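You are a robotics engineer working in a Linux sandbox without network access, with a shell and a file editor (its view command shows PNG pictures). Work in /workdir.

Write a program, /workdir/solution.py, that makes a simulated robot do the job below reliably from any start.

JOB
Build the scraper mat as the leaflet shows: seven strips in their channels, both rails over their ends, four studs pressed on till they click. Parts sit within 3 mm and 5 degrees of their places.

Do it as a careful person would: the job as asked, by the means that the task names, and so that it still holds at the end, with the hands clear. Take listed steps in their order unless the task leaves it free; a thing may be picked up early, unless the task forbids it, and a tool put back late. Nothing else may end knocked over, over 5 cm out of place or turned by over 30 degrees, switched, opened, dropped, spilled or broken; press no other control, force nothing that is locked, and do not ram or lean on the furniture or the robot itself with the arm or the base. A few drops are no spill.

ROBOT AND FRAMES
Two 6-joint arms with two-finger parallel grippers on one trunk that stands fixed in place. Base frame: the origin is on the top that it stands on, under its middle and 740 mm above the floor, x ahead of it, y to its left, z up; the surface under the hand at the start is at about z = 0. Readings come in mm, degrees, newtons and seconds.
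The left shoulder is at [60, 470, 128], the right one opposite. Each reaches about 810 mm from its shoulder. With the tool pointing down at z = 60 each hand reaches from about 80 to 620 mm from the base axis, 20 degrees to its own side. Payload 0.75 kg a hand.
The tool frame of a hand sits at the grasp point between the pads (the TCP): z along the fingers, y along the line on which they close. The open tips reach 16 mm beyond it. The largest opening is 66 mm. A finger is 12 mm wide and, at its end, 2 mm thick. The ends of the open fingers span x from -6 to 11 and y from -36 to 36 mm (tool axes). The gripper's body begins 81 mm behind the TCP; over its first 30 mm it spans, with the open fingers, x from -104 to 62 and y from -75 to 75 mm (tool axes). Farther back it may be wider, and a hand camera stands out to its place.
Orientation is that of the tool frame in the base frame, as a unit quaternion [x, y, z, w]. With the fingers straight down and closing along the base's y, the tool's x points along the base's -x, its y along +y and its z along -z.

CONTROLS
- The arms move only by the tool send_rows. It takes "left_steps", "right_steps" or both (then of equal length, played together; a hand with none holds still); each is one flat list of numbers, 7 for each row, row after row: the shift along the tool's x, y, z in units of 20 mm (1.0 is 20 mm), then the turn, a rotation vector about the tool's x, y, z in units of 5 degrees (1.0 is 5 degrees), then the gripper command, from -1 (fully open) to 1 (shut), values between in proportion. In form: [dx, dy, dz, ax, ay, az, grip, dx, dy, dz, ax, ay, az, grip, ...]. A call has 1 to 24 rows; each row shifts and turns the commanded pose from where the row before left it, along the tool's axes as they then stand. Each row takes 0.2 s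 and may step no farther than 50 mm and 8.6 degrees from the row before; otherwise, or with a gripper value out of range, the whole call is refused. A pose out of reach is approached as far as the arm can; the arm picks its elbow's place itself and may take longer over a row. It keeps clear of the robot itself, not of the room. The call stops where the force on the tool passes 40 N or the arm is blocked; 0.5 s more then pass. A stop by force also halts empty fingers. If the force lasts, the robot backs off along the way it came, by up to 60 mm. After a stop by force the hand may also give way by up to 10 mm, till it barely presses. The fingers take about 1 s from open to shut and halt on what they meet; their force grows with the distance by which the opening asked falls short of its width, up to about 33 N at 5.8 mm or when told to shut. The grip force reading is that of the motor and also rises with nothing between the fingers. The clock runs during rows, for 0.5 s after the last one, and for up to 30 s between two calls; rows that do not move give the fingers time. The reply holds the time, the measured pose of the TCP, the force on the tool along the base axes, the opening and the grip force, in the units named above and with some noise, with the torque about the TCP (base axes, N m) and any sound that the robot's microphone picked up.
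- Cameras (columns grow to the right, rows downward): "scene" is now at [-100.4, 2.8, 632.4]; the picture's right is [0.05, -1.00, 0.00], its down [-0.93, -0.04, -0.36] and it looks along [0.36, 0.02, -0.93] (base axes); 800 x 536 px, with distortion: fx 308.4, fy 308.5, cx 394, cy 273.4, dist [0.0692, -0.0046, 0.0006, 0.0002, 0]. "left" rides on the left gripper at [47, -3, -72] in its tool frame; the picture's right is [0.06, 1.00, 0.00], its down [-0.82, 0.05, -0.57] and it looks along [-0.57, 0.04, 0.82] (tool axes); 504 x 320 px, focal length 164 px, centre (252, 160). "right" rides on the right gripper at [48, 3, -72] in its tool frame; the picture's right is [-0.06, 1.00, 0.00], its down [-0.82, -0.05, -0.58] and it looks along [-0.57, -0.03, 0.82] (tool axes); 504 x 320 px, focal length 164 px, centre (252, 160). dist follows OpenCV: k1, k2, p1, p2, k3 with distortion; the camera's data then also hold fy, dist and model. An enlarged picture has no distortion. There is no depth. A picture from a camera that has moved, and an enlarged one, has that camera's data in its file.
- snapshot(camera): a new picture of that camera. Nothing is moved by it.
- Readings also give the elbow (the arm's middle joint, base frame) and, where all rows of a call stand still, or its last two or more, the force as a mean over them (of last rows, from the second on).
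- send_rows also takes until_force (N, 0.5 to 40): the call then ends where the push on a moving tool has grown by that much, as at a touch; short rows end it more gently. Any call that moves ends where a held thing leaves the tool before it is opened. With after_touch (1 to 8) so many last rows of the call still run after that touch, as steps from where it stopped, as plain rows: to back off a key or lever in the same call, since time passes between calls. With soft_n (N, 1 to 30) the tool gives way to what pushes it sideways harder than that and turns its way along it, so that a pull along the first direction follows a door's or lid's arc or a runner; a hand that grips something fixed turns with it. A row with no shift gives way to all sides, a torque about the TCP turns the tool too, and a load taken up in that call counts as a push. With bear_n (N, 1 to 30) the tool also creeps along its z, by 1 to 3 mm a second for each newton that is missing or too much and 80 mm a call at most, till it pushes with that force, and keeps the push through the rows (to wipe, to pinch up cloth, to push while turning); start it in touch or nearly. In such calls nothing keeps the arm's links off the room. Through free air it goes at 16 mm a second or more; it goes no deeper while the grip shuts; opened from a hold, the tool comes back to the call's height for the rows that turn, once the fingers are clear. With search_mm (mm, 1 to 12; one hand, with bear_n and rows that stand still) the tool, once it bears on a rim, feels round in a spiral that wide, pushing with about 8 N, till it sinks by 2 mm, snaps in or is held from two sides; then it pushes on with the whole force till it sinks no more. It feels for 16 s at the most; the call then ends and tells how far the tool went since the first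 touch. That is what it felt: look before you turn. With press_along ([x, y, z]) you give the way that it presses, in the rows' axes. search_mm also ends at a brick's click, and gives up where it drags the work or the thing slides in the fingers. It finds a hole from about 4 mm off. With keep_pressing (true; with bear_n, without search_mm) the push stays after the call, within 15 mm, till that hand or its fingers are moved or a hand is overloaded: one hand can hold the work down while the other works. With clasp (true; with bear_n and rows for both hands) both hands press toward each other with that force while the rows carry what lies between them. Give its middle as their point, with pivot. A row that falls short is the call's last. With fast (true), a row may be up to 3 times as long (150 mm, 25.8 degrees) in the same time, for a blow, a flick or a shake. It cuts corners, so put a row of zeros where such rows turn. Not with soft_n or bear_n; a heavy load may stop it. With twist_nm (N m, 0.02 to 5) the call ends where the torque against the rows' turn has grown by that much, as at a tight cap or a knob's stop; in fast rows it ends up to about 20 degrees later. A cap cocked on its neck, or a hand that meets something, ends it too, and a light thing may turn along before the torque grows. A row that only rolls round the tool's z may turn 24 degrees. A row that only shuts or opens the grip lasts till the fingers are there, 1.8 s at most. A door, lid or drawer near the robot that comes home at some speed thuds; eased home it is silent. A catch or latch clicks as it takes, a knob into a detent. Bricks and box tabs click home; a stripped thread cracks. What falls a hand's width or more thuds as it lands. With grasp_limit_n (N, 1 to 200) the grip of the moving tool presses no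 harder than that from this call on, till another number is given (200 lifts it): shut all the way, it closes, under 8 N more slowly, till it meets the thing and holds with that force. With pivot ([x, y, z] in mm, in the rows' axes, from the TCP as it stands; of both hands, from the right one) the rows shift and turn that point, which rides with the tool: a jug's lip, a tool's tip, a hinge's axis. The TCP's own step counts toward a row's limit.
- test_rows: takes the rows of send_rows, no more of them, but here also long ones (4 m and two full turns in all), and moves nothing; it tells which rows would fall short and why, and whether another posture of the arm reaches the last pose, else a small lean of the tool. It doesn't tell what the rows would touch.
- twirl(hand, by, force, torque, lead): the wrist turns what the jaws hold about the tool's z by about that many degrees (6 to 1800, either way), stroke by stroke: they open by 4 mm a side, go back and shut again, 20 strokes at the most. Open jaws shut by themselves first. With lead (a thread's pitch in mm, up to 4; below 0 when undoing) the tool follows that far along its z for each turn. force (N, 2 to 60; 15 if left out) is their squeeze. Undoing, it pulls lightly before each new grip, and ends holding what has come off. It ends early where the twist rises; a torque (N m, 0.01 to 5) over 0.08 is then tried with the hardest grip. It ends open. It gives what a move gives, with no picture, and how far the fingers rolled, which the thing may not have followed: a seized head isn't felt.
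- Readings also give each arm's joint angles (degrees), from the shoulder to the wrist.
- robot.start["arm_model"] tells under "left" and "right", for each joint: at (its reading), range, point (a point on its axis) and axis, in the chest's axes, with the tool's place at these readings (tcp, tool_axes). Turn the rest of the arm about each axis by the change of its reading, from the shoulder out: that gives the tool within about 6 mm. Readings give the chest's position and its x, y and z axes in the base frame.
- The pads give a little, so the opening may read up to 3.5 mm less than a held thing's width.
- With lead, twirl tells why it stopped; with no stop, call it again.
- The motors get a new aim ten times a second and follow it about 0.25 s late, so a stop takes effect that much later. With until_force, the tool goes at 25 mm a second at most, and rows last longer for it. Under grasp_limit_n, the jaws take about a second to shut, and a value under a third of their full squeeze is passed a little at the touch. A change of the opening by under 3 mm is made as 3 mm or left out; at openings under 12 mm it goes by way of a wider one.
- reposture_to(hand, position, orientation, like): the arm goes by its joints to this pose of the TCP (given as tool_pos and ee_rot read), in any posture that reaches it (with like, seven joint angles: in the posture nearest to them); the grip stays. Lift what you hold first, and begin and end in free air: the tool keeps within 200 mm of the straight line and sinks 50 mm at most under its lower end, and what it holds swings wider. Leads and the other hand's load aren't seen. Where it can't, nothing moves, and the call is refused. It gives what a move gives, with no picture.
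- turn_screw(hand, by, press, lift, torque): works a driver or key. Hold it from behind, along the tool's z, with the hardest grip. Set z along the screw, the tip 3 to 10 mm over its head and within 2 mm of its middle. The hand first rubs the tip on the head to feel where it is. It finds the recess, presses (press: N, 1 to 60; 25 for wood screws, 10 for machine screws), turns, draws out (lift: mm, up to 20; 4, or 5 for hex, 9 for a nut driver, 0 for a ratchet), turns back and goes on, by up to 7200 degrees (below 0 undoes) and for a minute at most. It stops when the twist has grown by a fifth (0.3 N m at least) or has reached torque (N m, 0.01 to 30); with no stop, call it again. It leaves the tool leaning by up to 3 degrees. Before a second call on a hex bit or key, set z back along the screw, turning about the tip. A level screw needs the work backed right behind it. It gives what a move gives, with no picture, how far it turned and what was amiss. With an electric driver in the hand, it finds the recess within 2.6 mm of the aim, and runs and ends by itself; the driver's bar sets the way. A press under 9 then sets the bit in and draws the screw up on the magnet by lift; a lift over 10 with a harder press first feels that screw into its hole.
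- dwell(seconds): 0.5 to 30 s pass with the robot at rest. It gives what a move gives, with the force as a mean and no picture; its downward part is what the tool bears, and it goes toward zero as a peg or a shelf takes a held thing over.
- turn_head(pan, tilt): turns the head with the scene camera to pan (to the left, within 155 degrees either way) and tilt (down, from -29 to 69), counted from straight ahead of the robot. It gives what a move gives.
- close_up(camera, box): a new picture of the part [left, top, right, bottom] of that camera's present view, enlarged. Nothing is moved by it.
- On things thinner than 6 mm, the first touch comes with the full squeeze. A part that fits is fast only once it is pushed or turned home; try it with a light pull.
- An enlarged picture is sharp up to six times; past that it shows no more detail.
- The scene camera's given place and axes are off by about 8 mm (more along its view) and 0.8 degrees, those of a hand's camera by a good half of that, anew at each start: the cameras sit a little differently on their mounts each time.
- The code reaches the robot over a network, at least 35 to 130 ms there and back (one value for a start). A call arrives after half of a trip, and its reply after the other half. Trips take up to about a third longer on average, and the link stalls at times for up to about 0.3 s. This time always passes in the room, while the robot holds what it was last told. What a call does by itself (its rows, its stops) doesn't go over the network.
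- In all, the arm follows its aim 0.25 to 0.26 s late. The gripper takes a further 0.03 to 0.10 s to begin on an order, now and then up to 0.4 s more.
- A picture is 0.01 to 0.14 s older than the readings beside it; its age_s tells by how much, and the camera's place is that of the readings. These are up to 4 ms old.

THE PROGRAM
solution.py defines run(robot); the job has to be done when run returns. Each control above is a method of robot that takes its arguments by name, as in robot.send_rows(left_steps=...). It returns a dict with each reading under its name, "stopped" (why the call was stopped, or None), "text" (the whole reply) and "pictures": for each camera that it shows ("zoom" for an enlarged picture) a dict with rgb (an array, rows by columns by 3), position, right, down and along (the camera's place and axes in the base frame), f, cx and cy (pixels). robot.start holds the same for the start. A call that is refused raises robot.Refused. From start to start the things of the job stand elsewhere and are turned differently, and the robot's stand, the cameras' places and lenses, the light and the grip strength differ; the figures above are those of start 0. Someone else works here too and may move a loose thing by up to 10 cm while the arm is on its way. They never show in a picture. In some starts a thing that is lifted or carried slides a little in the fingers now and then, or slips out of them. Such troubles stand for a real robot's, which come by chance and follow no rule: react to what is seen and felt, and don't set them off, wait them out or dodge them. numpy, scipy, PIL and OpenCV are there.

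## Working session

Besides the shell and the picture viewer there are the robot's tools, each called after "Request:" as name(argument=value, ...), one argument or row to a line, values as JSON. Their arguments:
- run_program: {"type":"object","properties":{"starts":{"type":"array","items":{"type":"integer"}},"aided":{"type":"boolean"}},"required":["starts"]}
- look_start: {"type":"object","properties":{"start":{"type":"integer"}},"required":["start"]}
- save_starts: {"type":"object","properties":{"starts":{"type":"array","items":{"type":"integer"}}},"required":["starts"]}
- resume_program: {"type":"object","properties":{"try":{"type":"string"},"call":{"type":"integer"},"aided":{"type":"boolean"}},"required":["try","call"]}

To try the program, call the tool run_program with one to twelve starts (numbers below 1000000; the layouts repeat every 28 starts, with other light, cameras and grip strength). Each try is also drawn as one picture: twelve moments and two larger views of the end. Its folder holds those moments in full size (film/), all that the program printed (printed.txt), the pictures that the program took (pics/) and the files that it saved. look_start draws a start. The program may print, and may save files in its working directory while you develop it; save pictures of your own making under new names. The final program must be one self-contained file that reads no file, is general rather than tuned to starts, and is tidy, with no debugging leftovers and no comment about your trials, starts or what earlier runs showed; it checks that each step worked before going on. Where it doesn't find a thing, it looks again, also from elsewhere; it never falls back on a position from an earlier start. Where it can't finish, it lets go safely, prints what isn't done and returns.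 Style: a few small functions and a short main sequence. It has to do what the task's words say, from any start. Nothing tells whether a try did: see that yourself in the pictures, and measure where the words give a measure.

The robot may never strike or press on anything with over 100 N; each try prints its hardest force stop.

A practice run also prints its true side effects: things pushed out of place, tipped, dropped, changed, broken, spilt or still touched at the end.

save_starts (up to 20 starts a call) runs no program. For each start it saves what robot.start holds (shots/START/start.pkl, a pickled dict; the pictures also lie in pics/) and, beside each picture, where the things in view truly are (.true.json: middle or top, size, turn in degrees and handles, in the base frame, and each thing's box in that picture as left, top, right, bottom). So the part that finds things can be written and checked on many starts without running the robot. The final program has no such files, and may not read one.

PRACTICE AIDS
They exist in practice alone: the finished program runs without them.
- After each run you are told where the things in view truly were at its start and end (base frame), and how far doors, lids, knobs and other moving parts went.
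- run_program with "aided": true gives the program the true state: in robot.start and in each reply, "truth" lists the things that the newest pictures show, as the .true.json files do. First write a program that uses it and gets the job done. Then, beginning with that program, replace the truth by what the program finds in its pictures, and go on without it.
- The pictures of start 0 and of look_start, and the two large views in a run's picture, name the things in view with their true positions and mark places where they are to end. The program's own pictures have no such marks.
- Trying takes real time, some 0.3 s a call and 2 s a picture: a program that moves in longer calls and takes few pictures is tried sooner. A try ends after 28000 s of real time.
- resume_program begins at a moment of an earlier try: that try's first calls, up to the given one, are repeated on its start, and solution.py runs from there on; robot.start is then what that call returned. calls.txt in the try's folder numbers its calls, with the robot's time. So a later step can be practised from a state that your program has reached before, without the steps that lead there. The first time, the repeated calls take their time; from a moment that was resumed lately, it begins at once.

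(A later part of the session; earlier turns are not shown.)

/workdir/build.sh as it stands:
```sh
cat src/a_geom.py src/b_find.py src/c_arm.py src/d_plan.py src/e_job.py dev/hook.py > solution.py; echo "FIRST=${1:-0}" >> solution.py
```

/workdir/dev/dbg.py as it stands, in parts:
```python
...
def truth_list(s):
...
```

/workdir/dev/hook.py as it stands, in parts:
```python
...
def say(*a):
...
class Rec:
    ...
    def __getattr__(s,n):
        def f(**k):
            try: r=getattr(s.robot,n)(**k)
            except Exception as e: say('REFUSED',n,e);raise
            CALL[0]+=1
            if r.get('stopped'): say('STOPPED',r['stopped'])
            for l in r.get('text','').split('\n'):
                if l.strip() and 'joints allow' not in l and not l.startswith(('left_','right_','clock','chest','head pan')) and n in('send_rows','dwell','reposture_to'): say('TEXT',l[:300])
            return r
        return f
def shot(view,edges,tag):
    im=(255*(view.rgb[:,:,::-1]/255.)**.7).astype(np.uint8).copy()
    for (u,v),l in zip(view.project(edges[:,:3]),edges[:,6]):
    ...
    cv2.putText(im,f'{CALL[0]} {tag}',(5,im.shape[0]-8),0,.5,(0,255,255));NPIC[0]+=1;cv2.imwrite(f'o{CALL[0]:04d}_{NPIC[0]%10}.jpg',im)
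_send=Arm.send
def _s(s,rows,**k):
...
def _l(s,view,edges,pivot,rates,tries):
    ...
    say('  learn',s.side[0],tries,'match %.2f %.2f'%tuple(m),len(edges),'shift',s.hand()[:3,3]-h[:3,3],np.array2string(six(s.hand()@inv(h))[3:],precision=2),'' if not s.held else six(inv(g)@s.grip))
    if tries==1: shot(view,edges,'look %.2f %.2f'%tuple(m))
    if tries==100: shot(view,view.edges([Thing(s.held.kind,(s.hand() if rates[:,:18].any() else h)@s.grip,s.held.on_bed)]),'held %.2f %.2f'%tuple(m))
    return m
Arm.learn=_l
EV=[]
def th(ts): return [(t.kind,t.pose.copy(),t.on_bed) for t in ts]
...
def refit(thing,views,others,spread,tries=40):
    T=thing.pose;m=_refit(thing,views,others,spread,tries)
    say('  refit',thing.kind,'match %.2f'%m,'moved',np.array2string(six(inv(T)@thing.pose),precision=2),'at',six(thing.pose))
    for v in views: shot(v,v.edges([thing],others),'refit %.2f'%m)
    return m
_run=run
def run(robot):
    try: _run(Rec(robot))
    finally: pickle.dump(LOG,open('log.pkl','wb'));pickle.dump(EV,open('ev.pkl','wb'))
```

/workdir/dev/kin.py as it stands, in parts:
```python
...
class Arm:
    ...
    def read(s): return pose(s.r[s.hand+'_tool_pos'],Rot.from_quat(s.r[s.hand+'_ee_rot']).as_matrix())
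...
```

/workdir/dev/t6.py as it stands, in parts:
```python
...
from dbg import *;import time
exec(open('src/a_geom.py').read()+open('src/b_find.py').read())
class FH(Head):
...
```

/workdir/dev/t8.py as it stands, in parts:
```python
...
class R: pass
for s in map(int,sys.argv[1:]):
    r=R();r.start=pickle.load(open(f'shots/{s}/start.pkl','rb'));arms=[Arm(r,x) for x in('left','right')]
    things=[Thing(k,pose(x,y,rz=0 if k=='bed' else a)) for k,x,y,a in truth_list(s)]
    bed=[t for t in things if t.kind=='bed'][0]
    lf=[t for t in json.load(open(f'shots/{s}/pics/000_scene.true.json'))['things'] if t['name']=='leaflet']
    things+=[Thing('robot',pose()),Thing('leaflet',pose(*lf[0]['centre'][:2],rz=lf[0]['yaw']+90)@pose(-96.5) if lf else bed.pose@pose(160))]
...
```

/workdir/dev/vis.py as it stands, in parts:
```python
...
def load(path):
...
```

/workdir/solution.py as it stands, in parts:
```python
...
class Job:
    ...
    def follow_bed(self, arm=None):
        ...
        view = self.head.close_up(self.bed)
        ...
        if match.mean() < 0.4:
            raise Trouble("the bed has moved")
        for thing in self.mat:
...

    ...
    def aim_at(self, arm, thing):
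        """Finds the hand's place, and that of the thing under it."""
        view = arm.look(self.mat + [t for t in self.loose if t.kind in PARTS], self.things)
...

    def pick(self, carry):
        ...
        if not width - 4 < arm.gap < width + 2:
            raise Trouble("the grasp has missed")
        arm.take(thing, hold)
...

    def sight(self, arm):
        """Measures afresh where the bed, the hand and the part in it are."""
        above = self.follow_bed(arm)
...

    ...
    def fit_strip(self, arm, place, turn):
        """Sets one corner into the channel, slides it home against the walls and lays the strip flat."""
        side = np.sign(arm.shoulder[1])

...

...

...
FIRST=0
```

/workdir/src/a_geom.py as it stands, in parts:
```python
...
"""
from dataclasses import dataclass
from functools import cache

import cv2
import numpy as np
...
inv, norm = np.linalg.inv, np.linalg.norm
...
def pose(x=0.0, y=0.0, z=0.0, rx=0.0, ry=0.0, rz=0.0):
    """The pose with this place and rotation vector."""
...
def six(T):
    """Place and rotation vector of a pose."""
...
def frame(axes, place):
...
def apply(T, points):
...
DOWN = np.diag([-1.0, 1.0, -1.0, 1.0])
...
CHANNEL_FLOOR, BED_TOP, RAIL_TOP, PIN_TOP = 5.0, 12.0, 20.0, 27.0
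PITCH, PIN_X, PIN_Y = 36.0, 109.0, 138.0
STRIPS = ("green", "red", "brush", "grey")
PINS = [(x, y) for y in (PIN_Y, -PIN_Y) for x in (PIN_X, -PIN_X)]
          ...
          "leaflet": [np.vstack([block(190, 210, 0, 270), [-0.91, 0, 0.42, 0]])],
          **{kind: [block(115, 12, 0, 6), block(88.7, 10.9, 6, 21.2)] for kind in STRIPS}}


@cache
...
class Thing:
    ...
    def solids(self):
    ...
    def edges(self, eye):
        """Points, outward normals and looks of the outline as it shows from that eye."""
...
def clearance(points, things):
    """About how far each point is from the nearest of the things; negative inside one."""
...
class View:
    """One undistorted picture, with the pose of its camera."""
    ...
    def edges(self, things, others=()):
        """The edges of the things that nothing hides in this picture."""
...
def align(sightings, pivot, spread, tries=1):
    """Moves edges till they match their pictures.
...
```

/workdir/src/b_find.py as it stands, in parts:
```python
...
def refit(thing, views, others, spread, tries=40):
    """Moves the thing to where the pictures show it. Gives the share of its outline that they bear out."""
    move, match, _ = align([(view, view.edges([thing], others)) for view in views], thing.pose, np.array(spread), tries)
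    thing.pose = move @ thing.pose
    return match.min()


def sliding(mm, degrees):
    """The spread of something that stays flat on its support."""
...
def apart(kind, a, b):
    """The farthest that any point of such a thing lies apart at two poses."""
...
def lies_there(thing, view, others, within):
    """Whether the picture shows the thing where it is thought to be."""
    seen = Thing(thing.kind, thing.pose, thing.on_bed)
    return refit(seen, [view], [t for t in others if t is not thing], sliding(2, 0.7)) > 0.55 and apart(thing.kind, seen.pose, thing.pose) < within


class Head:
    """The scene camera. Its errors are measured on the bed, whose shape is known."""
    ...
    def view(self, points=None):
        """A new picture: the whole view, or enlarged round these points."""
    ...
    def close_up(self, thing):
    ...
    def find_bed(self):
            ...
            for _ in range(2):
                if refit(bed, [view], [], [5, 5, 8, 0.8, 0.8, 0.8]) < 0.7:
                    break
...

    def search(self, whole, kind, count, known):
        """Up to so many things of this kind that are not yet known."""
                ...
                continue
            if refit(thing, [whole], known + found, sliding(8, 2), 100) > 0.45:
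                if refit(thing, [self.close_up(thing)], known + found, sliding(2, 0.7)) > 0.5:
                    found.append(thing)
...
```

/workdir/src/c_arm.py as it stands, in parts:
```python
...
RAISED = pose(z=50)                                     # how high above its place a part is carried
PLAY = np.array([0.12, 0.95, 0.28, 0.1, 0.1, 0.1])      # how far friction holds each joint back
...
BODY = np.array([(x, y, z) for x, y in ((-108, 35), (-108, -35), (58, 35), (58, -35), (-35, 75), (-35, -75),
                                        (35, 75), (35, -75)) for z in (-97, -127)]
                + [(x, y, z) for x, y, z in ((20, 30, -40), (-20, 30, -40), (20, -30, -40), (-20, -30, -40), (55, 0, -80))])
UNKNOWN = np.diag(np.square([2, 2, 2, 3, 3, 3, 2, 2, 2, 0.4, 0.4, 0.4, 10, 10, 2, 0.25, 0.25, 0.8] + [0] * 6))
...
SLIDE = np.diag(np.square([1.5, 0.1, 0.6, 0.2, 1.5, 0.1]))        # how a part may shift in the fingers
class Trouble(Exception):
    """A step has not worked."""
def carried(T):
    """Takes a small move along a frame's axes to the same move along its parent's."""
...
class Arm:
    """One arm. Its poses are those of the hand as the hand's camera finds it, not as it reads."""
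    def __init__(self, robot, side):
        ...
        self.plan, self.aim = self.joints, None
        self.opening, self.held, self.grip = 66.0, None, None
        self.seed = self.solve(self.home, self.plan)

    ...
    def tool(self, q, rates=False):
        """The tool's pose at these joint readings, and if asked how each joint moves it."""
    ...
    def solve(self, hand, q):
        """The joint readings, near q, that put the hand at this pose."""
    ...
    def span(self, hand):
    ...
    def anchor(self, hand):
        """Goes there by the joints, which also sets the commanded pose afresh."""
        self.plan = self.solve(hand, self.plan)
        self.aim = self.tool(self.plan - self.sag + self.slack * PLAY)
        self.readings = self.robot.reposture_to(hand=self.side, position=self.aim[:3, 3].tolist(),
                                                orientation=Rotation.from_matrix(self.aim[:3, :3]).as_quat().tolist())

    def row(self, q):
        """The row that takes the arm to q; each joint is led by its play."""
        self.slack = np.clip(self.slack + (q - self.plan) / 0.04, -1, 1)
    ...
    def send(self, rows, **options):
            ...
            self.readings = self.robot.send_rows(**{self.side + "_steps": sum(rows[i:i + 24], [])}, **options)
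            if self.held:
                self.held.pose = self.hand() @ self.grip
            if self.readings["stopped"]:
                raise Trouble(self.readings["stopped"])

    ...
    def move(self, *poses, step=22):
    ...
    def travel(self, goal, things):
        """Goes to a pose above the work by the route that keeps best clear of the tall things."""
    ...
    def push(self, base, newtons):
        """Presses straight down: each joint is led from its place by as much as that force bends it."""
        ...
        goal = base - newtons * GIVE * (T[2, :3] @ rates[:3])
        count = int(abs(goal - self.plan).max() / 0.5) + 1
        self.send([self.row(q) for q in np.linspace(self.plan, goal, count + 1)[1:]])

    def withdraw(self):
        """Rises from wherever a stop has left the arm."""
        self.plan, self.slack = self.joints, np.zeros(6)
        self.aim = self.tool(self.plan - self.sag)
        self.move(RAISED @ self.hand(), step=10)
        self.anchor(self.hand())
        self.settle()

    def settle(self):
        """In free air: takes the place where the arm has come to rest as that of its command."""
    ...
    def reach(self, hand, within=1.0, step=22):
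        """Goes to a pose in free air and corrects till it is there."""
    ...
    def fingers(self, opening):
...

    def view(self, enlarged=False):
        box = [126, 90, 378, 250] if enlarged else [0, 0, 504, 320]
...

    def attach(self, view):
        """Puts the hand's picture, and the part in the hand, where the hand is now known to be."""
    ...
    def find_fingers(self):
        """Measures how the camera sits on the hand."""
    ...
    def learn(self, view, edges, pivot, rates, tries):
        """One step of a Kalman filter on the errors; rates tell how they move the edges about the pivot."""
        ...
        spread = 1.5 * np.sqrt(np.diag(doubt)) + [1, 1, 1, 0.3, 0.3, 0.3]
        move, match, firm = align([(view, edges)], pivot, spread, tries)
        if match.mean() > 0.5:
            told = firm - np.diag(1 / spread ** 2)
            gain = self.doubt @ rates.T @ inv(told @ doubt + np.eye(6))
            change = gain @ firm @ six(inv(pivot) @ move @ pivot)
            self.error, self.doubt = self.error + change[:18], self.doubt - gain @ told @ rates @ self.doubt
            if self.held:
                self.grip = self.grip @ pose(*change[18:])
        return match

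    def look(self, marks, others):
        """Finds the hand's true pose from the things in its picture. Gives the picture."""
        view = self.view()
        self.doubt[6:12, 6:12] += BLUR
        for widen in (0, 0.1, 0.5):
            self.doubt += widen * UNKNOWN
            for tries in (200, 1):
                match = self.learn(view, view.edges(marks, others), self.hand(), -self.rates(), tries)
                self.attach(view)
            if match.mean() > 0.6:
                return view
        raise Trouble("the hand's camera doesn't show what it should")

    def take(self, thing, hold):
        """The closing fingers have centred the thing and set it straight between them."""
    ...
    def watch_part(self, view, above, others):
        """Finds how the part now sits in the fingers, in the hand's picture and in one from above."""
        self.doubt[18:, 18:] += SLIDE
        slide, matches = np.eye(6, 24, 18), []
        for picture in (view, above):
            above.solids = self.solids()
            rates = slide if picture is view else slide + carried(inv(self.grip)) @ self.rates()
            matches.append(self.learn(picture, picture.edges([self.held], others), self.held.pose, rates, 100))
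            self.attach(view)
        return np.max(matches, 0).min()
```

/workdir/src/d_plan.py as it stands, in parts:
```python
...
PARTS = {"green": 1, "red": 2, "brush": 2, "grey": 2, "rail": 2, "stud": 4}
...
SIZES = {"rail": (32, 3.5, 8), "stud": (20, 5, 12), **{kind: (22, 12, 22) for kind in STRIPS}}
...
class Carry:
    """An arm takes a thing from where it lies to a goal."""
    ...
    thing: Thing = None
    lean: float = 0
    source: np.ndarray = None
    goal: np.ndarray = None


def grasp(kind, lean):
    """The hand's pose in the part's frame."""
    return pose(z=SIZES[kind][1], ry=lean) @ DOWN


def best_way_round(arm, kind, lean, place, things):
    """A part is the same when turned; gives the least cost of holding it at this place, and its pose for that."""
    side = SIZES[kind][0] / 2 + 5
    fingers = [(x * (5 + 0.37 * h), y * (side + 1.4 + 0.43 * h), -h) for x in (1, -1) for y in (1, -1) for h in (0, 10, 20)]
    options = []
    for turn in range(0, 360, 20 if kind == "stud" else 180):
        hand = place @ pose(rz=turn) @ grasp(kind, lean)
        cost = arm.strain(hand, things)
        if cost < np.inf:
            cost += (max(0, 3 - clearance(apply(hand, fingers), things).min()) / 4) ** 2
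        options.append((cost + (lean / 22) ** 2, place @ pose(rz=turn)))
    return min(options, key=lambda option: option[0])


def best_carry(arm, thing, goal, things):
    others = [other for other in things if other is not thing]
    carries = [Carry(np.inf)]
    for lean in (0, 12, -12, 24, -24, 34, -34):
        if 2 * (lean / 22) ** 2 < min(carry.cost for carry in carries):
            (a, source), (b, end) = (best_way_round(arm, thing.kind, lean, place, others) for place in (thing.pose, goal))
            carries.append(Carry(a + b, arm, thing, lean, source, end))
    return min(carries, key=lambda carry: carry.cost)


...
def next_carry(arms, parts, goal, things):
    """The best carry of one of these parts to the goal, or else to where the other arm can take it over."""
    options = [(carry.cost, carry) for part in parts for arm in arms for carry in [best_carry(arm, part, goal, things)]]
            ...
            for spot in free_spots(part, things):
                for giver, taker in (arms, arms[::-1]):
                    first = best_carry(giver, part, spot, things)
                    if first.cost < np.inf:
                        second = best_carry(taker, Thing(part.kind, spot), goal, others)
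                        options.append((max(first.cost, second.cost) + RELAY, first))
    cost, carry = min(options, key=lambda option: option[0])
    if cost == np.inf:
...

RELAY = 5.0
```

```bash
cd /workdir && rm -rf src_v2 && cp -r src src_v2 && python3 - <<'E'
import re
def sub(f,a,b):
    s=open(f).read(); assert s.count(a)==1,(f,a,s.count(a)); open(f,'w').write(s.replace(a,b))
A,B,C,D='src/a_geom.py','src/b_find.py','src/c_arm.py','src/d_plan.py'
sub(A,"from dataclasses import dataclass\n","from contextlib import suppress\nfrom dataclasses import dataclass\n")
# ---- finding
sub(B,'''Gives the share of its outline that they bear out."""''','''Gives the shares of its ends and sides that they bear out."""''')
sub(B,"    return match.min()\n","    return match\n")
sub(B,'''    return refit(seen, [view], [t for t in others if t is not thing], sliding(2, 0.7)) > 0.55 and apart(thing.kind, seen.pose, thing.pose) < within
''','''    match = refit(seen, [view], [other for other in others if other is not thing], sliding(2, 0.7))
    return match.min() > 0.55 and apart(thing.kind, seen.pose, thing.pose) < within
''')
sub(B,"[5, 5, 8, 0.8, 0.8, 0.8]) < 0.7","[5, 5, 8, 0.8, 0.8, 0.8]).min() < 0.7")
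sub(B,"sliding(8, 2), 100) > 0.45","sliding(8, 2), 100).min() > 0.45")
sub(B,"sliding(2, 0.7)) > 0.5:","sliding(2, 0.7)).min() > 0.5:")
# ---- arm
sub(C,"        self.opening, self.held, self.grip = 66.0, None, None\n","        self.opening, self.held, self.grip, self.clicked = 66.0, None, None, False\n")
sub(C,'''        self.plan = self.solve(hand, self.plan)
        self.aim = self.tool(self.plan - self.sag + self.slack * PLAY)
        self.readings = self.robot.reposture_to(hand=self.side, position=self.aim[:3, 3].tolist(),
                                                orientation=Rotation.from_matrix(self.aim[:3, :3]).as_quat().tolist())
''','''        plan = self.solve(hand, self.plan)
        aim = self.tool(plan - self.sag + self.slack * PLAY)
        self.readings = self.robot.reposture_to(hand=self.side, position=aim[:3, 3].tolist(),
                                                orientation=Rotation.from_matrix(aim[:3, :3]).as_quat().tolist())
        self.plan, self.aim = plan, aim
        self.settle()
''')
sub(C,'''            if self.held:
                self.held.pose = self.hand() @ self.grip
            if self.readings["stopped"]:
                raise Trouble''','''            self.clicked |= any(sound in self.readings["text"] for sound in ("snap", "click"))
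            if self.held:
                self.held.pose = self.hand() @ self.grip
            if self.readings["stopped"]:
                self.plan, self.slack, self.aim = self.joints, np.zeros(6), self.tool(self.joints)
                raise Trouble''')
sub(C,"count = int(abs(goal - self.plan).max() / 0.5) + 1","count = int(abs(goal - self.plan).max() / (0.15 if newtons else 0.6)) + 1")
sub(C,'''        """Rises from wherever a stop has left the arm."""
        self.plan, self.slack = self.joints, np.zeros(6)
        self.aim = self.tool(self.plan - self.sag)
        self.move(RAISED @ self.hand(), step=10)
        self.anchor(self.hand())
        self.settle()
''','''        """Rises from wherever a mishap has left the arm."""
        with suppress(Trouble, self.robot.Refused):
            hand = self.hand()
            self.move(pose(z=max(10, 85 - hand[2, 3])) @ hand, step=10)
            self.anchor(self.hand())
''')
sub(C,'''        move, match, firm = align([(view, edges)], pivot, spread, tries)
        if match.mean() > 0.5:
            told = firm - np.diag(1 / spread ** 2)
            gain = self.doubt @ rates.T @ inv(told @ doubt + np.eye(6))
            change = gain @ firm @ six(inv(pivot) @ move @ pivot)
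            self.error, self.doubt = self.error + change[:18], self.doubt - gain @ told @ rates @ self.doubt
            if self.held:
                self.grip = self.grip @ pose(*change[18:])
        return match
''','''        move, match, firm = align([(view, edges)], pivot, spread, tries)
        shift = six(inv(pivot) @ move @ pivot)
        if match.mean() < 0.5 or abs(shift / spread).max() > 4:
            return np.zeros(2)
        told = firm - np.diag(1 / spread ** 2)
        gain = self.doubt @ rates.T @ inv(told @ doubt + np.eye(6))
        change = gain @ firm @ shift
        self.error, self.doubt = self.error + change[:18], self.doubt - gain @ told @ rates @ self.doubt
        if self.held:
            self.grip = self.grip @ pose(*change[18:])
        return match
''')
sub(C,'''        for widen in (0, 0.1, 0.5):
            self.doubt += widen * UNKNOWN
            for tries in (200, 1):
                match = self.learn(view, view.edges(marks, others), self.hand(), -self.rates(), tries)
                self.attach(view)
            if match.mean() > 0.6:
                return view
        raise Trouble("the hand's camera doesn't show what it should")
''','''        for tries in (200, 1):
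            if not self.learn(view, view.edges(marks, others), self.hand(), -self.rates(), tries).any():
                self.doubt += 0.02 * UNKNOWN
                raise Trouble("the hand's camera doesn't show what it should")
            self.attach(view)
        return view
''')
sub(C,'''        self.doubt[18:, 18:] += SLIDE
        slide, matches = np.eye(6, 24, 18), []
        for picture in (view, above):
            above.solids = self.solids()
            rates = slide if picture is view else slide + carried(inv(self.grip)) @ self.rates()
            matches.append(self.learn(picture, picture.edges([self.held], others), self.held.pose, rates, 100))
            self.attach(view)
        return np.max(matches, 0).min()
''','''        for slide in (SLIDE, 16 * SLIDE):
            self.doubt[18:, 18:] += slide
            matches = []
            for picture in (view, above):
                above.solids = self.solids()
                rates = np.eye(6, 24, 18) + (picture is above) * carried(inv(self.grip)) @ self.rates()
                matches.append(self.learn(picture, picture.edges([self.held], others), self.held.pose, rates, 100))
                self.attach(view)
            if np.max(matches, 0).min() > 0.6:
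                return
        raise Trouble("the part doesn't show in the fingers")
''')
# ---- planner
sub(D,'''    lean: float = 0
    source: np.ndarray = None
    goal: np.ndarray = None


def grasp(kind, lean):
    """The hand's pose in the part's frame."""
    return pose(z=SIZES[kind][1], ry=lean) @ DOWN


def best_way_round(arm, kind, lean, place, things):
    """A part is the same when turned; gives the least cost of holding it at this place, and its pose for that."""
''','''    lean: float = 0
    tilt: float = 0
    source: np.ndarray = None
    goal: np.ndarray = None


def grasp(kind, lean, tilt=0):
    """The hand's pose in the part's frame: it leans along the part, and may tilt across it to keep off a wall."""
    return pose(z=SIZES[kind][1], rx=tilt) @ pose(ry=lean) @ DOWN


def best_way_round(arm, kind, lean, place, things, tilts=(0,)):
    """A part is the same when turned; gives the least cost of holding it at this place, with its pose and the tilt."""
''')
sub(D,'''    for turn in range(0, 360, 20 if kind == "stud" else 180):
        hand = place @ pose(rz=turn) @ grasp(kind, lean)
''','''    for turn, tilt in product(range(0, 360, 20 if kind == "stud" else 180), tilts):
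        hand = place @ pose(rz=turn) @ grasp(kind, lean, tilt)
''')
sub(D,"options.append((cost + (lean / 22) ** 2, place @ pose(rz=turn)))","options.append((cost + (lean / 22) ** 2 + (tilt / 8) ** 2, place @ pose(rz=turn), tilt))")
sub(D,'''    for lean in (0, 12, -12, 24, -24, 34, -34):
        if 2 * (lean / 22) ** 2 < min(carry.cost for carry in carries):
            (a, source), (b, end) = (best_way_round(arm, thing.kind, lean, place, others) for place in (thing.pose, goal))
            carries.append(Carry(a + b, arm, thing, lean, source, end))
''','''    tilts = (0, 8, -8, 15, -15) if thing.kind in STRIPS else (0,)
    for lean in (0, 12, -12, 24, -24, 34, -34, 44):
        if 2 * (lean / 22) ** 2 < min(carry.cost for carry in carries):
            taking, source, tilt = best_way_round(arm, thing.kind, lean, thing.pose, others, tilts)
            if taking < np.inf:
                placing, end, _ = best_way_round(arm, thing.kind, lean, goal, others)
                carries.append(Carry(taking + placing, arm, thing, lean, tilt, source, end))
''')
sub(D,'''                for giver, taker in (arms, arms[::-1]):
                    first = best_carry(giver, part, spot, things)
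                    if first.cost < np.inf:
                        second = best_carry(taker, Thing(part.kind, spot), goal, others)
                        options.append((max(first.cost, second.cost) + RELAY, first))
''','''                first = cheapest(best_carry(arm, part, spot, things) for arm in arms)
                second = cheapest(best_carry(arm, Thing(part.kind, spot), goal, others) for arm in arms)
                options.append((max(first.cost, second.cost) + RELAY, first))
''')
sub(D,"    return min(carries, key=lambda carry: carry.cost)\n","    return cheapest(carries)\n")
sub(D,'''def best_carry(''','''def cheapest(carries):
    return min(carries, key=lambda carry: carry.cost)


def best_carry(''')
sub(D,"\n\nRELAY = 5.0\n","")
sub(D,'''for kind in STRIPS}}
''','''for kind in STRIPS}}
RELAY = 5.0     # the cost of laying a part down on the way
''')
sub(D,"or else to where the other arm can take it over.","or else to a spot from where it is easier.")
sub(A,"from functools import cache\n","from functools import cache\nfrom itertools import product\n")
E
tail -22 src/d_plan.py; python3 dev/t8.py 14 9 10 & python3 dev/t8.py 0 1 18; wait
```

```text
    ranked = sorted(zip(rooms, spots), key=lambda r: norm(r[1][:2, 3] - (130, 0)) / 10 - min(r[0], 35))
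    chosen = []
    for room, spot in ranked:
        if room > 10 and all(norm(spot[:2, 3] - other[:2, 3]) > 50 for other in chosen):
            chosen.append(spot)
    return chosen[:3]


def next_carry(arms, parts, goal, things):
    """The best carry of one of these parts to the goal, or else to a spot from where it is easier."""
    options = [(carry.cost, carry) for part in parts for arm in arms for carry in [best_carry(arm, part, goal, things)]]
    if min(cost for cost, _ in options) > RELAY:
        for part in parts:
            others = [other for other in things if other is not part]
            for spot in free_spots(part, things):
                first = cheapest(best_carry(arm, part, spot, things) for arm in arms)
                second = cheapest(best_carry(arm, Thing(part.kind, spot), goal, others) for arm in arms)
                options.append((max(first.cost, second.cost) + RELAY, first))
    cost, carry = min(options, key=lambda option: option[0])
    if cost == np.inf:
        raise Trouble("no arm reaches it")
    return carry
14 17s greL-24:4 redL:0 redR-24:10 bruL:0 bruL:0 greL:0 greR:2 raiL:3 raiR-12:4 stuL-12:2 stuR:0@130,0 +L:0 stuR-12:1 stuR-12:1
9 10s greR-12:2 redL:0 redR:1 bruL:0 bruL:0@130,0 +R:0 greL:0 greR:0 raiR-24:8 raiL:2 stuL:4 stuR-24:4 stuR24:4 stud:NONE
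0 27s greR-12:3 redL:0 redR:2 bruL:0 bruL:2 greL:0 greR:1 raiL:3 raiR:2 stuR:1@110,60 +L:0 stuR:0@110,-60 +L:1 stuR:0 stuR12:2
1 10s greR-12:1 redL:0 redR:1 bruL:0 bruL:0@130,20 +R:0 greL:0 greR:0 raiL24:8 raiR:2 stuL-24:2 stuR-24:3 stuR:0 stuR:0
10 12s greR12:1@130,-20 +L:1 redL:0 redR-12:3@170,100 +L:0 bruL:0 bruL:1 greL:0 greR:2 raiL:3 raiR-12:4 stuL-12:1 stuL12:1 stuR-12:1 stuR24:5
18 12s greR-12:2@110,100 +L:0 redL:0 redR-12:2@110,100 +L:0 bruL:0 bruL:1 greL:0 greR:1 raiL:3 raiR-12:4 stuL:0 stuL:1 stuR-12:1 stuR:0
```

```bash
cd /workdir && cat > /tmp/a.py <<'E'
src=open('/workdir/dev/t8.py').read().split("for s in map")[0];exec(src)
for s in range(28):
    print(s,[(k,round(x),round(y)) for k,x,y,a in truth_list(s) if k=='stud' and (x>520 or x<60)],[(round(x),round(y)) for k,x,y,a in truth_list(s) if k=='bed'])
s=9
r=R();r.start=pickle.load(open(f'shots/{s}/start.pkl','rb'));arms=[Arm(r,x) for x in('left','right')]
things=[Thing(k,pose(x,y,rz=0 if k=='bed' else a)) for k,x,y,a in truth_list(s)]
lf=[t for t in json.load(open(f'shots/{s}/pics/000_scene.true.json'))['things'] if t['name']=='leaflet'];print(lf)
things+=[Thing('robot',pose()),Thing('leaflet',pose(*lf[0]['centre'][:2],rz=lf[0]['yaw']+90)@pose(-96.5))]
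st=max((t for t in things if t.kind=='stud'),key=lambda t:t.pose[0,3]);print(st.pose[:3,3]);a=arms[1]
oth=[t for t in things if t is not st]
for lean in (24,34,44,-24,-34,-44,-54):
    o=[]
    for turn in range(0,360,20):
        h=st.pose@pose(rz=turn)@grasp('stud',lean);sp=a.span(RAISED@h)
        if sp<620: o.append((turn,round(sp),round(clearance(apply(h,BODY),oth).min()),round(a.solve(h,a.seed)[4]),round(a.solve(h,a.seed)[5])))
    print(lean,o)
print(a.range)
E
python3 /tmp/a.py
```

```text
0 [('stud', -4, -198)] [(295, 50)]
1 [('stud', 588, -341)] [(345, 0)]
2 [('stud', 537, -198)] [(345, 100)]
3 [('stud', 573, -241)] [(345, 50)]
4 [('stud', 605, -134)] [(345, 100)]
5 [] [(345, 100)]
6 [] [(345, 100)]
7 [] [(345, 100)]
8 [('stud', 530, -280)] [(345, 100)]
9 [('stud', 40, -89), ('stud', 613, -207), ('stud', 604, -262)] [(345, 0)]
10 [('stud', 577, -149)] [(345, 100)]
11 [('stud', 556, -185)] [(345, 100)]
12 [] [(345, 0)]
13 [('stud', 523, -388)] [(345, 100)]
14 [('stud', 565, -212)] [(345, 100)]
15 [] [(345, 100)]
16 [('stud', 558, -175)] [(345, 100)]
17 [] [(345, 100)]
18 [] [(345, 100)]
19 [('stud', 576, -179)] [(345, 0)]
20 [] [(295, 100)]
21 [] [(345, 50)]
22 [('stud', 594, -215)] [(345, 50)]
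23 [] [(345, 100)]
24 [] [(345, 100)]
25 [('stud', 555, -270), ('stud', 620, -290)] [(345, 0)]
26 [] [(345, 0)]
27 [] [(345, 0)]
[]Traceback (most recent call last):
  File "/tmp/a.py", line 8, in <module>
    things+=[Thing('robot',pose()),Thing('leaflet',pose(*lf[0]['centre'][:2],rz=lf[0]['yaw']+90)@pose(-96.5))]
                                                         ~~^^^
IndexError: list index out of range
```

```bash
cd /workdir && python3 - <<'E'
import pickle,cv2,numpy as np,json
d=pickle.load(open('runs/009_start9/data.pkl','rb'))
i=d['scene']['rgb']
cv2.imwrite('/tmp/m.png',cv2.resize(i[0:400,150:700,::-1],None,fx=2,fy=2,interpolation=cv2.INTER_CUBIC))
for s in range(28):
    L=[t for c in('scene','left','right') for t in json.load(open(f'shots/{s}/pics/000_{c}.true.json'))['things'] if t['name']=='leaflet']
    print(s,L and (L[0]['centre'],L[0]['yaw'],L[0]['size']),end=' | ')
E
```

```text
0 ([579.0, 50.0, 133.0], -90.0, [420.0, 193.0, 265.0]) | 1 ([606.0, 48.0, 133.0], -87.0, [420.0, 193.0, 265.0]) | 2 ([595.0, 123.0, 133.0], -91.0, [420.0, 193.0, 265.0]) | 3 ([629.0, 50.0, 133.0], -90.0, [420.0, 193.0, 265.0]) | 4 ([608.0, 215.0, 133.0], -85.0, [420.0, 193.0, 265.0]) | 5 ([605.0, 103.0, 133.0], -91.0, [420.0, 193.0, 265.0]) | 6 ([602.0, 74.0, 133.0], -88.0, [420.0, 193.0, 265.0]) | 7 ([622.0, 87.0, 133.0], -89.0, [420.0, 193.0, 265.0]) | 8 ([611.0, 213.0, 133.0], -94.0, [420.0, 193.0, 265.0]) | 9 [] | 10 ([629.0, 100.0, 133.0], -90.0, [420.0, 193.0, 265.0]) | 11 ([629.0, 100.0, 133.0], -90.0, [420.0, 193.0, 265.0]) | 12 [] | 13 ([622.0, 102.0, 133.0], -90.0, [420.0, 193.0, 265.0]) | 14 ([626.0, 105.0, 133.0], -90.0, [420.0, 193.0, 265.0]) | 15 ([621.0, 118.0, 133.0], -88.0, [420.0, 193.0, 265.0]) | 16 ([617.0, 80.0, 133.0], -89.0, [420.0, 193.0, 265.0])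 | 17 ([617.0, 90.0, 133.0], -90.0, [420.0, 193.0, 265.0]) | 18 ([616.0, 86.0, 133.0], -89.0, [420.0, 193.0, 265.0]) | 19 ([600.0, 83.0, 133.0], -90.0, [420.0, 193.0, 265.0]) | 20 ([572.0, 122.0, 133.0], -90.0, [420.0, 193.0, 265.0]) | 21 ([598.0, 33.0, 133.0], -86.0, [420.0, 193.0, 265.0]) | 22 ([616.0, 52.0, 133.0], -88.0, [420.0, 193.0, 265.0]) | 23 ([602.0, 163.0, 133.0], -88.0, [420.0, 193.0, 265.0]) | 24 ([618.0, 174.0, 133.0], -93.0, [420.0, 193.0, 265.0]) | 25 ([629.0, 0.0, 133.0], -90.0, [420.0, 193.0, 265.0]) | 26 [] | 27 [] | 
```

View /tmp/m.png

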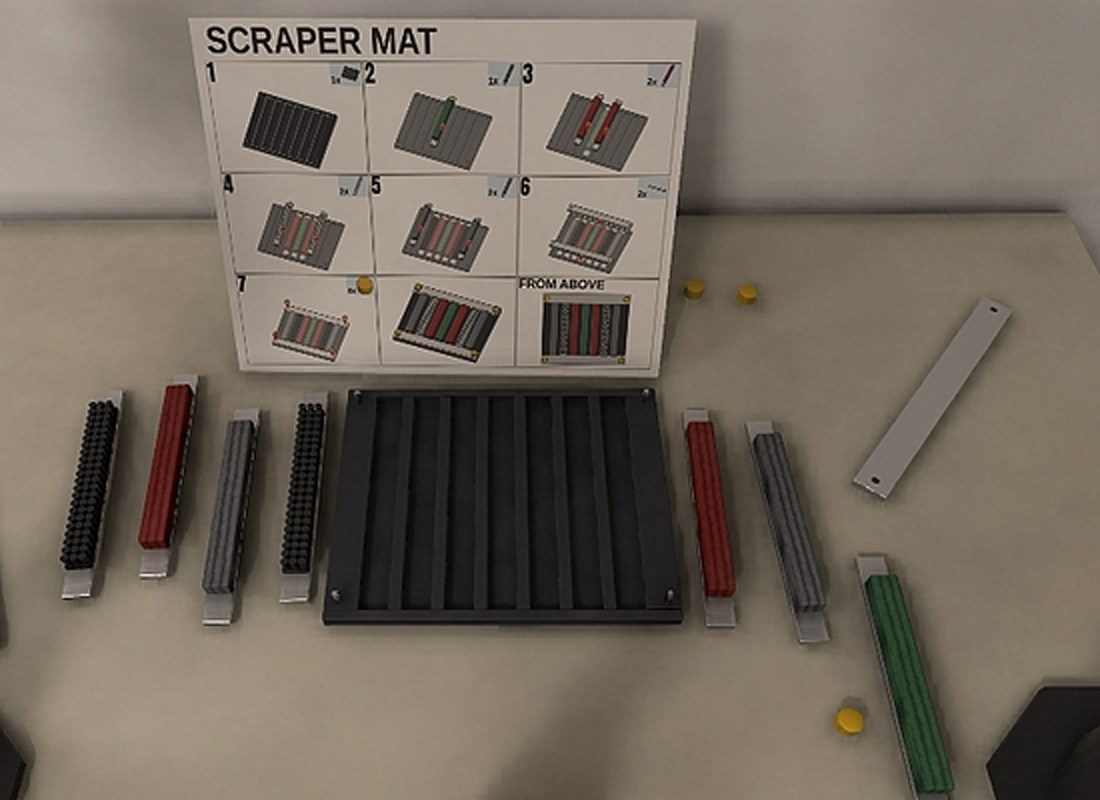

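```bash
cd /workdir && cat > src/e_job.py <<'E'


# ---------------------------------------------------------------- the job

STEPS = ([(STRIPS[abs(k)], pose(0, PITCH * k, CHANNEL_FLOOR)) for k in (0, 1, -1, 2, -2, 3, -3)]
         + [("rail", pose(x, 0, BED_TOP, rz=90)) for x in (PIN_X, -PIN_X)]
         + [("stud", pose(x, y, RAIL_TOP)) for x, y in PINS])
ASKEW = [3, 3, 8, 6, 3, 1.5]        # how far off a part may lie that hasn't gone into its place
SPIRAL = [pose(r * np.cos(a), r * np.sin(a)) for r, a in zip(np.linspace(1, 3, 18), np.arange(18) * np.pi / 4)]


class Scene:
    """What is known of the table."""

    def __init__(self, robot):
        self.head, self.stand = Head(robot), Thing("robot", pose())
        self.head.turn()
        self.bed, self.above = self.head.find_bed(), None
        self.fitted, self.loose = [], []
        if not self.bed:
            raise Trouble("the bed isn't to be seen")

    @property
    def mat(self):
        return [self.bed] + self.fitted

    @property
    def things(self):
        return self.mat + self.loose + [self.stand]

    def marks(self, arm):
        """What the hand can take its bearings from."""
        return self.mat + [t for t in self.loose if t.kind in PARTS and t is not arm.held and not t.on_bed]

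    def follow_bed(self, arm=None):
        """The bed isn't fixed: finds it again, and moves what lies on it along. Gives the picture."""
        view = self.head.close_up(self.bed)
        view.solids = arm.solids() if arm else []
        seen = Thing("bed", self.bed.pose)
        if refit(seen, [view], self.things, sliding(2, 0.5)).mean() > 0.6:
            move = seen.pose @ inv(self.bed.pose)
            for thing in self.mat + [t for t in self.loose if t.on_bed]:
                thing.pose = move @ thing.pose
        elif not arm:
            raise Trouble("the bed has moved")
        return view

    def shows_in_place(self, part):
        self.above = self.follow_bed()
        return lies_there(part, self.above, self.things, 2.5)

    def survey(self):
        """Checks where everything lies, and searches for what is missing."""
        self.above, whole = self.follow_bed(), self.head.view()
        for thing in list(self.loose):
            if thing.on_bed:
                found = refit(thing, [self.above], self.things, ASKEW, 200).min() > 0.5
            else:
                found = lies_there(thing, whole, self.things, 3)
            if not found:
                self.loose.remove(thing)
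        for kind, count in {"leaflet": 1, **PARTS}.items():
            self.loose += self.head.search(whole, kind, count - sum(t.kind == kind for t in self.things), self.things)


def aim_at(scene, arm, thing):
    """Finds the hand's place, and that of the thing under it."""
    view = arm.look(scene.marks(arm) + [thing] * thing.on_bed, scene.things)
    views, spread = ([view, scene.above], ASKEW) if thing.on_bed else ([view], sliding(2, 0.5))
    if refit(thing, views, scene.things, spread)[1] < 0.5:
        raise Trouble(f"the {thing.kind} is no longer there")


def pick(scene, carry):
    arm, thing = carry.arm, carry.thing
    width, tips, height = SIZES[thing.kind]
    hold = grasp(thing.kind, carry.lean, carry.tilt)
    thing.pose, arm.opening = carry.source, width + 11
    arm.travel(pose(z=72 - tips) @ thing.pose @ hold, scene.things)
    aim_at(scene, arm, thing)
    arm.reach(pose(z=height - tips + 8) @ thing.pose @ hold, 2.5)
    aim_at(scene, arm, thing)
    arm.reach(thing.pose @ hold, 1.5, 5)
    arm.fingers(0)
    if not arm.grips(thing):
        raise Trouble("the grasp has missed")
    arm.take(thing, grasp(thing.kind, carry.lean))
    arm.rise()


def sight(scene, arm):
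    """Measures afresh where the bed, the hand and the part in it are."""
    above = scene.follow_bed(arm)
    arm.watch_part(arm.look(scene.mat, scene.things), above, scene.things)


def put_down(scene, arm, spot):
    thing = arm.held
    with suppress(Trouble):
        arm.watch_part(arm.look(scene.marks(arm), scene.things), scene.head.close_up(thing), scene.things)
    arm.reach(pose(z=8) @ spot @ inv(arm.grip), 3, 10)
    arm.move(pose(z=-2) @ spot @ inv(arm.grip), step=4)
    arm.let_go()
    thing.pose, thing.on_bed = spot, spot[2, 3] > 1


def lay_strip(scene, arm, place, turn):
    """Sets one corner into the channel, slides it home against the walls and lays the strip flat."""
    side = np.sign(arm.shoulder[1])

    def at(end, wall, depth, pitch, roll):
        corner = pose(115.8 - end, side * (12.6 - wall), BED_TOP - CHANNEL_FLOOR - depth)
        tilted = corner @ pose(ry=pitch) @ pose(rx=-side * roll) @ pose(-115, -side * 12, 0)
        return scene.bed.pose @ place @ tilted @ turn @ inv(arm.grip)

    arm.reach(at(4, 5, -10, 2, 12), 2, 10)
    sight(scene, arm)
    arm.reach(at(4, 5, -6, 2, 12), 1.2)
    for stage in ((4, 5, 4, 2, 12), (-3, 5, 5, 2, 12), (-3, 5, 5, 0, 12), (-2, -2.5, 6, 0, 12), (-1, -1.5, 7.5, 0, 0)):
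        arm.move(at(*stage), step=4)


def thread_on(scene, arm, place, turn):
    """Lowers a rail or a stud over the pins, feeling round where it comes to stand on them."""
    def at(height, shift=pose()):
        return pose(z=height - place[2, 3]) @ scene.bed.pose @ place @ shift @ turn @ inv(arm.grip)

    def on_pins():
        return arm.held.pose[2, 3] < PIN_TOP - 2.5

    arm.reach(at(PIN_TOP + 10), 2, 10)
    for _ in range(3):
        for within in (1, 0.8):
            sight(scene, arm)
            arm.reach(at(PIN_TOP + 3), within)
        arm.move(at(PIN_TOP - 3), step=2)
        arm.move(at(16), step=3)
        for i in range(0, len(SPIRAL), 3):
            if not on_pins():
                arm.move(*[at(17, shift) for shift in SPIRAL[i:i + 3]], step=2)
        if on_pins():
            return
        arm.move(at(PIN_TOP + 10), step=4)
        arm.settle()
    raise Trouble("it doesn't go over the pins")


def press(scene, arm, stud, lean):
    """Presses a stud with the shut fingertips, harder and harder, till it clicks."""
    arm.opening, arm.clicked = 0, False
    for _ in range(3):
        tips = stud.pose @ pose(-4 * np.sign(lean), 0, 14, ry=lean) @ DOWN
        arm.reach(pose(z=14) @ tips, 2, 10)
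        arm.fingers(0)
        arm.look(scene.mat, scene.things)
        arm.reach(pose(z=6) @ tips, 1)
        arm.move(pose(z=-5) @ tips, step=2)
        base = arm.joints
        try:
            for newtons in range(10, 44, 3):
                if not arm.clicked:
                    arm.push(base, newtons)
            arm.push(base, 0)
            arm.rise()
        except Trouble:
            arm.withdraw()
        if arm.clicked:
            return
    raise Trouble("the stud doesn't click")


def raised_end(scene, rail, place):
    """Where one end of a rail still stands on its pin while the other has gone down, if it does."""
    ends = [scene.bed.pose @ place @ pose(x) for x in (PIN_Y, -PIN_Y)]
    holes = apply(rail.pose, [(PIN_Y, 0, 0), (-PIN_Y, 0, 0)])
    low, high = sorted(((holes[norm(holes - end[:3, 3], axis=1).argmin()] - end[:3, 3], end) for end in ends),
                       key=lambda pair: pair[0][2])
    if low[0][2] < 8 and norm(low[0][:2]) < 5 and norm(high[0][:2]) < 8:
        return high[1]


def coax_rail(scene, arms, rail, end):
    """Rocks the raised end of a rail between the open fingers, till it drops over its pin."""
    raised = Thing("rail", pose(z=PIN_TOP - BED_TOP - 1) @ end)
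    carry = cheapest(best_carry(arm, raised, raised.pose, [t for t in scene.things if t is not rail]) for arm in arms)
    arm, cage = carry.arm, carry.source @ grasp("rail", carry.lean)
    arm.opening = 44
    arm.travel(RAISED @ cage, scene.things)
    arm.look(scene.mat + [rail], scene.things)
    arm.reach(cage, 1.5, 5)
    arm.move(*[cage @ pose(y=y) for y in (10, -10, 0)], step=1.5)
    arm.rise()


def assemble(scene, carry, place):
    """Carries a part to its place on the bed and fits it there."""
    arm, part = carry.arm, carry.thing
    turn = inv(scene.bed.pose @ place) @ carry.goal
    inward = 0.4 * (scene.bed.pose[:2, 3] - carry.goal[:2, 3]) * (part.kind == "rail")      # for a good view
    arm.travel(pose(*inward) @ RAISED @ carry.goal @ inv(arm.grip), scene.things)
    part.on_bed = True
    sight(scene, arm)
    (lay_strip if part.kind in STRIPS else thread_on)(scene, arm, place, turn)
    arm.let_go()
    part.pose = scene.bed.pose @ place @ turn
    if part.kind == "stud":
        press(scene, arm, part, carry.lean)


def recover(scene, arm, source):
    """After a mishap: lays a part that is still held back where it came from."""
    arm.withdraw()
    if arm.held and arm.grips(arm.held):
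        arm.travel(RAISED @ source @ inv(arm.grip), scene.things)
        put_down(scene, arm, source)
    arm.held = None


def attempt(scene, arms, kind, place):
    """One go at a step. Gives the part if it was brought to its place."""
    parts = [thing for thing in scene.loose if thing.kind == kind]
    if not parts:
        raise Trouble("it isn't to be found")
    parts = [part for part in parts if part.on_bed] or parts
    end = raised_end(scene, parts[0], place) if kind == "rail" else None
    if end is not None:
        coax_rail(scene, arms, parts[0], end)
        parts[0].pose = scene.bed.pose @ place
        return parts[0]
    carry = next_carry(arms, parts, scene.bed.pose @ place, scene.things)
    try:
        pick(scene, carry)
        if carry.goal[2, 3] > 1:
            assemble(scene, carry, place)
            return carry.thing
        carry.arm.travel(RAISED @ carry.goal @ inv(carry.arm.grip), scene.things)
        put_down(scene, carry.arm, carry.goal)
    except Trouble as trouble:
        print(f"{kind}: {trouble}; trying again")
        recover(scene, carry.arm, carry.source)


def park(arms, things):
    for arm in arms:
        if norm(arm.hand()[:3, 3] - arm.home[:3, 3]) > 60:
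            arm.travel(arm.home, things)


def do_step(scene, arms, kind, place):
    for _ in range(7):
        scene.survey()
        part = attempt(scene, arms, kind, place)
        park(arms, scene.things)
        if part and scene.shows_in_place(part):
            scene.loose.remove(part)
            scene.fitted.append(part)
            return
    raise Trouble("it doesn't go into its place")


def run(robot):
    arms = [Arm(robot, side) for side in ("left", "right")]
    for arm in arms:
        arm.anchor(arm.home)
        arm.find_fingers()
    scene = Scene(robot)
    try:
        for kind, place in STEPS:
            do_step(scene, arms, kind, place)
    except Trouble as trouble:
        print(f"Not done from the {kind} on: {trouble}")
E
python3 - <<'E'
def sub(f,a,b):
    s=open(f).read(); assert s.count(a)==1,(f,a,s.count(a)); open(f,'w').write(s.replace(a,b))
C='src/c_arm.py'
sub(C,'''    def view(self, enlarged=False):''','''    def grips(self, thing):
        return -4 < self.gap - SIZES[thing.kind][0] < 2

    def rise(self):
        self.move(RAISED @ self.hand(), step=10)
        self.settle()

    def let_go(self):
        self.held, self.plan, self.slack = None, self.joints, np.zeros(6)
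        self.fingers(self.gap + 10)
        self.settle()
        self.rise()

    def view(self, enlarged=False):''')
H='dev/hook.py'
s=open(H).read()
s=s.replace("'joints allow' not in l and","'joints allow' not in l and 'stops so far' not in l and")
s=s.replace("say('  refit',thing.kind,'match %.2f'%m,","say('  refit',thing.kind,'match %.2f %.2f'%tuple(m),")
s=s.replace("    for v in views: shot(v,v.edges([thing],others),'refit %.2f'%m)\n","    EV.append(dict(what='refit',call=CALL[0],kind=thing.kind,pose=T,on_bed=thing.on_bed,views=[(v.call,v.pose,v.solids) for v in views],others=th([t for t in others if t is not thing]),spread=spread,tries=tries))\n")
s=s.replace("    if tries==1: shot(view,edges,'look %.2f %.2f'%tuple(m))\n","").replace("    if tries==100: shot(view,view.edges([Thing(s.held.kind,(s.hand() if rates[:,:18].any() else h)@s.grip,s.held.on_bed)]),'held %.2f %.2f'%tuple(m))\n","")
a=s.index('def shot');b=s.index('_send=Arm.send');s=s[:a]+'''_vi=View.__init__
def _v(s,*a,**k): _vi(s,*a,**k);s.call=CALL[0]
View.__init__=_v
def trace(name,show,after=None):
    f=globals()[name]
    def g(*a,**k):
        say(name.upper(),*show(*a))
        try: r=f(*a,**k)
        except Trouble as t: say('TROUBLE in',name,t);raise
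        if after: say(name.upper(),'->',*after(r,*a))
        return r
    globals()[name]=g
def onbed(sc,t): return six(inv(sc.bed.pose)@t.pose)
trace('pick',lambda sc,c:(c.arm.side,c.thing.kind,c.lean,c.tilt,'cost %.1f'%c.cost,six(c.source),six(c.goal)),lambda r,sc,c:(six(grasp(c.thing.kind,c.lean)@c.arm.grip),))
trace('sight',lambda *a:(),lambda r,sc,arm:(onbed(sc,arm.held),'grip',six(DOWN@arm.grip)))
trace('put_down',lambda sc,arm,spot:(six(spot),))
trace('lay_strip',lambda *a:(),lambda r,sc,arm,*a:(onbed(sc,arm.held),))
trace('thread_on',lambda *a:(),lambda r,sc,arm,*a:(onbed(sc,arm.held),))
trace('press',lambda *a:(),lambda *a:('done',))
trace('coax_rail',lambda sc,arms,rail,end:(onbed(sc,rail),end[:3,3]))
trace('recover',lambda *a:())
trace('do_step',lambda sc,arms,kind,place:(kind,place[:2,3]),lambda *a:('ok',))
_push=Arm.push
def _p(s,base,n):
    try: _push(s,base,n)
    finally: say('PUSH',n,np.array(s.readings[s.side+'_force']),s.hand()[:3,3],'CLICK'*s.clicked)
Arm.push=_p
_sip=Scene.shows_in_place
def _si(s,part):
    r=_sip(s,part);say('SEATED',part.kind,r);return r
Scene.shows_in_place=_si
'''+s[b:]
s=s.replace("    try: _run(Rec(robot))","    del STEPS[:FIRST]\n    try: _run(Rec(robot))")
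open(H,'w').write(s)
E
sh build.sh 0 && python3 -c "import solution"
```

```text
(no output)
```

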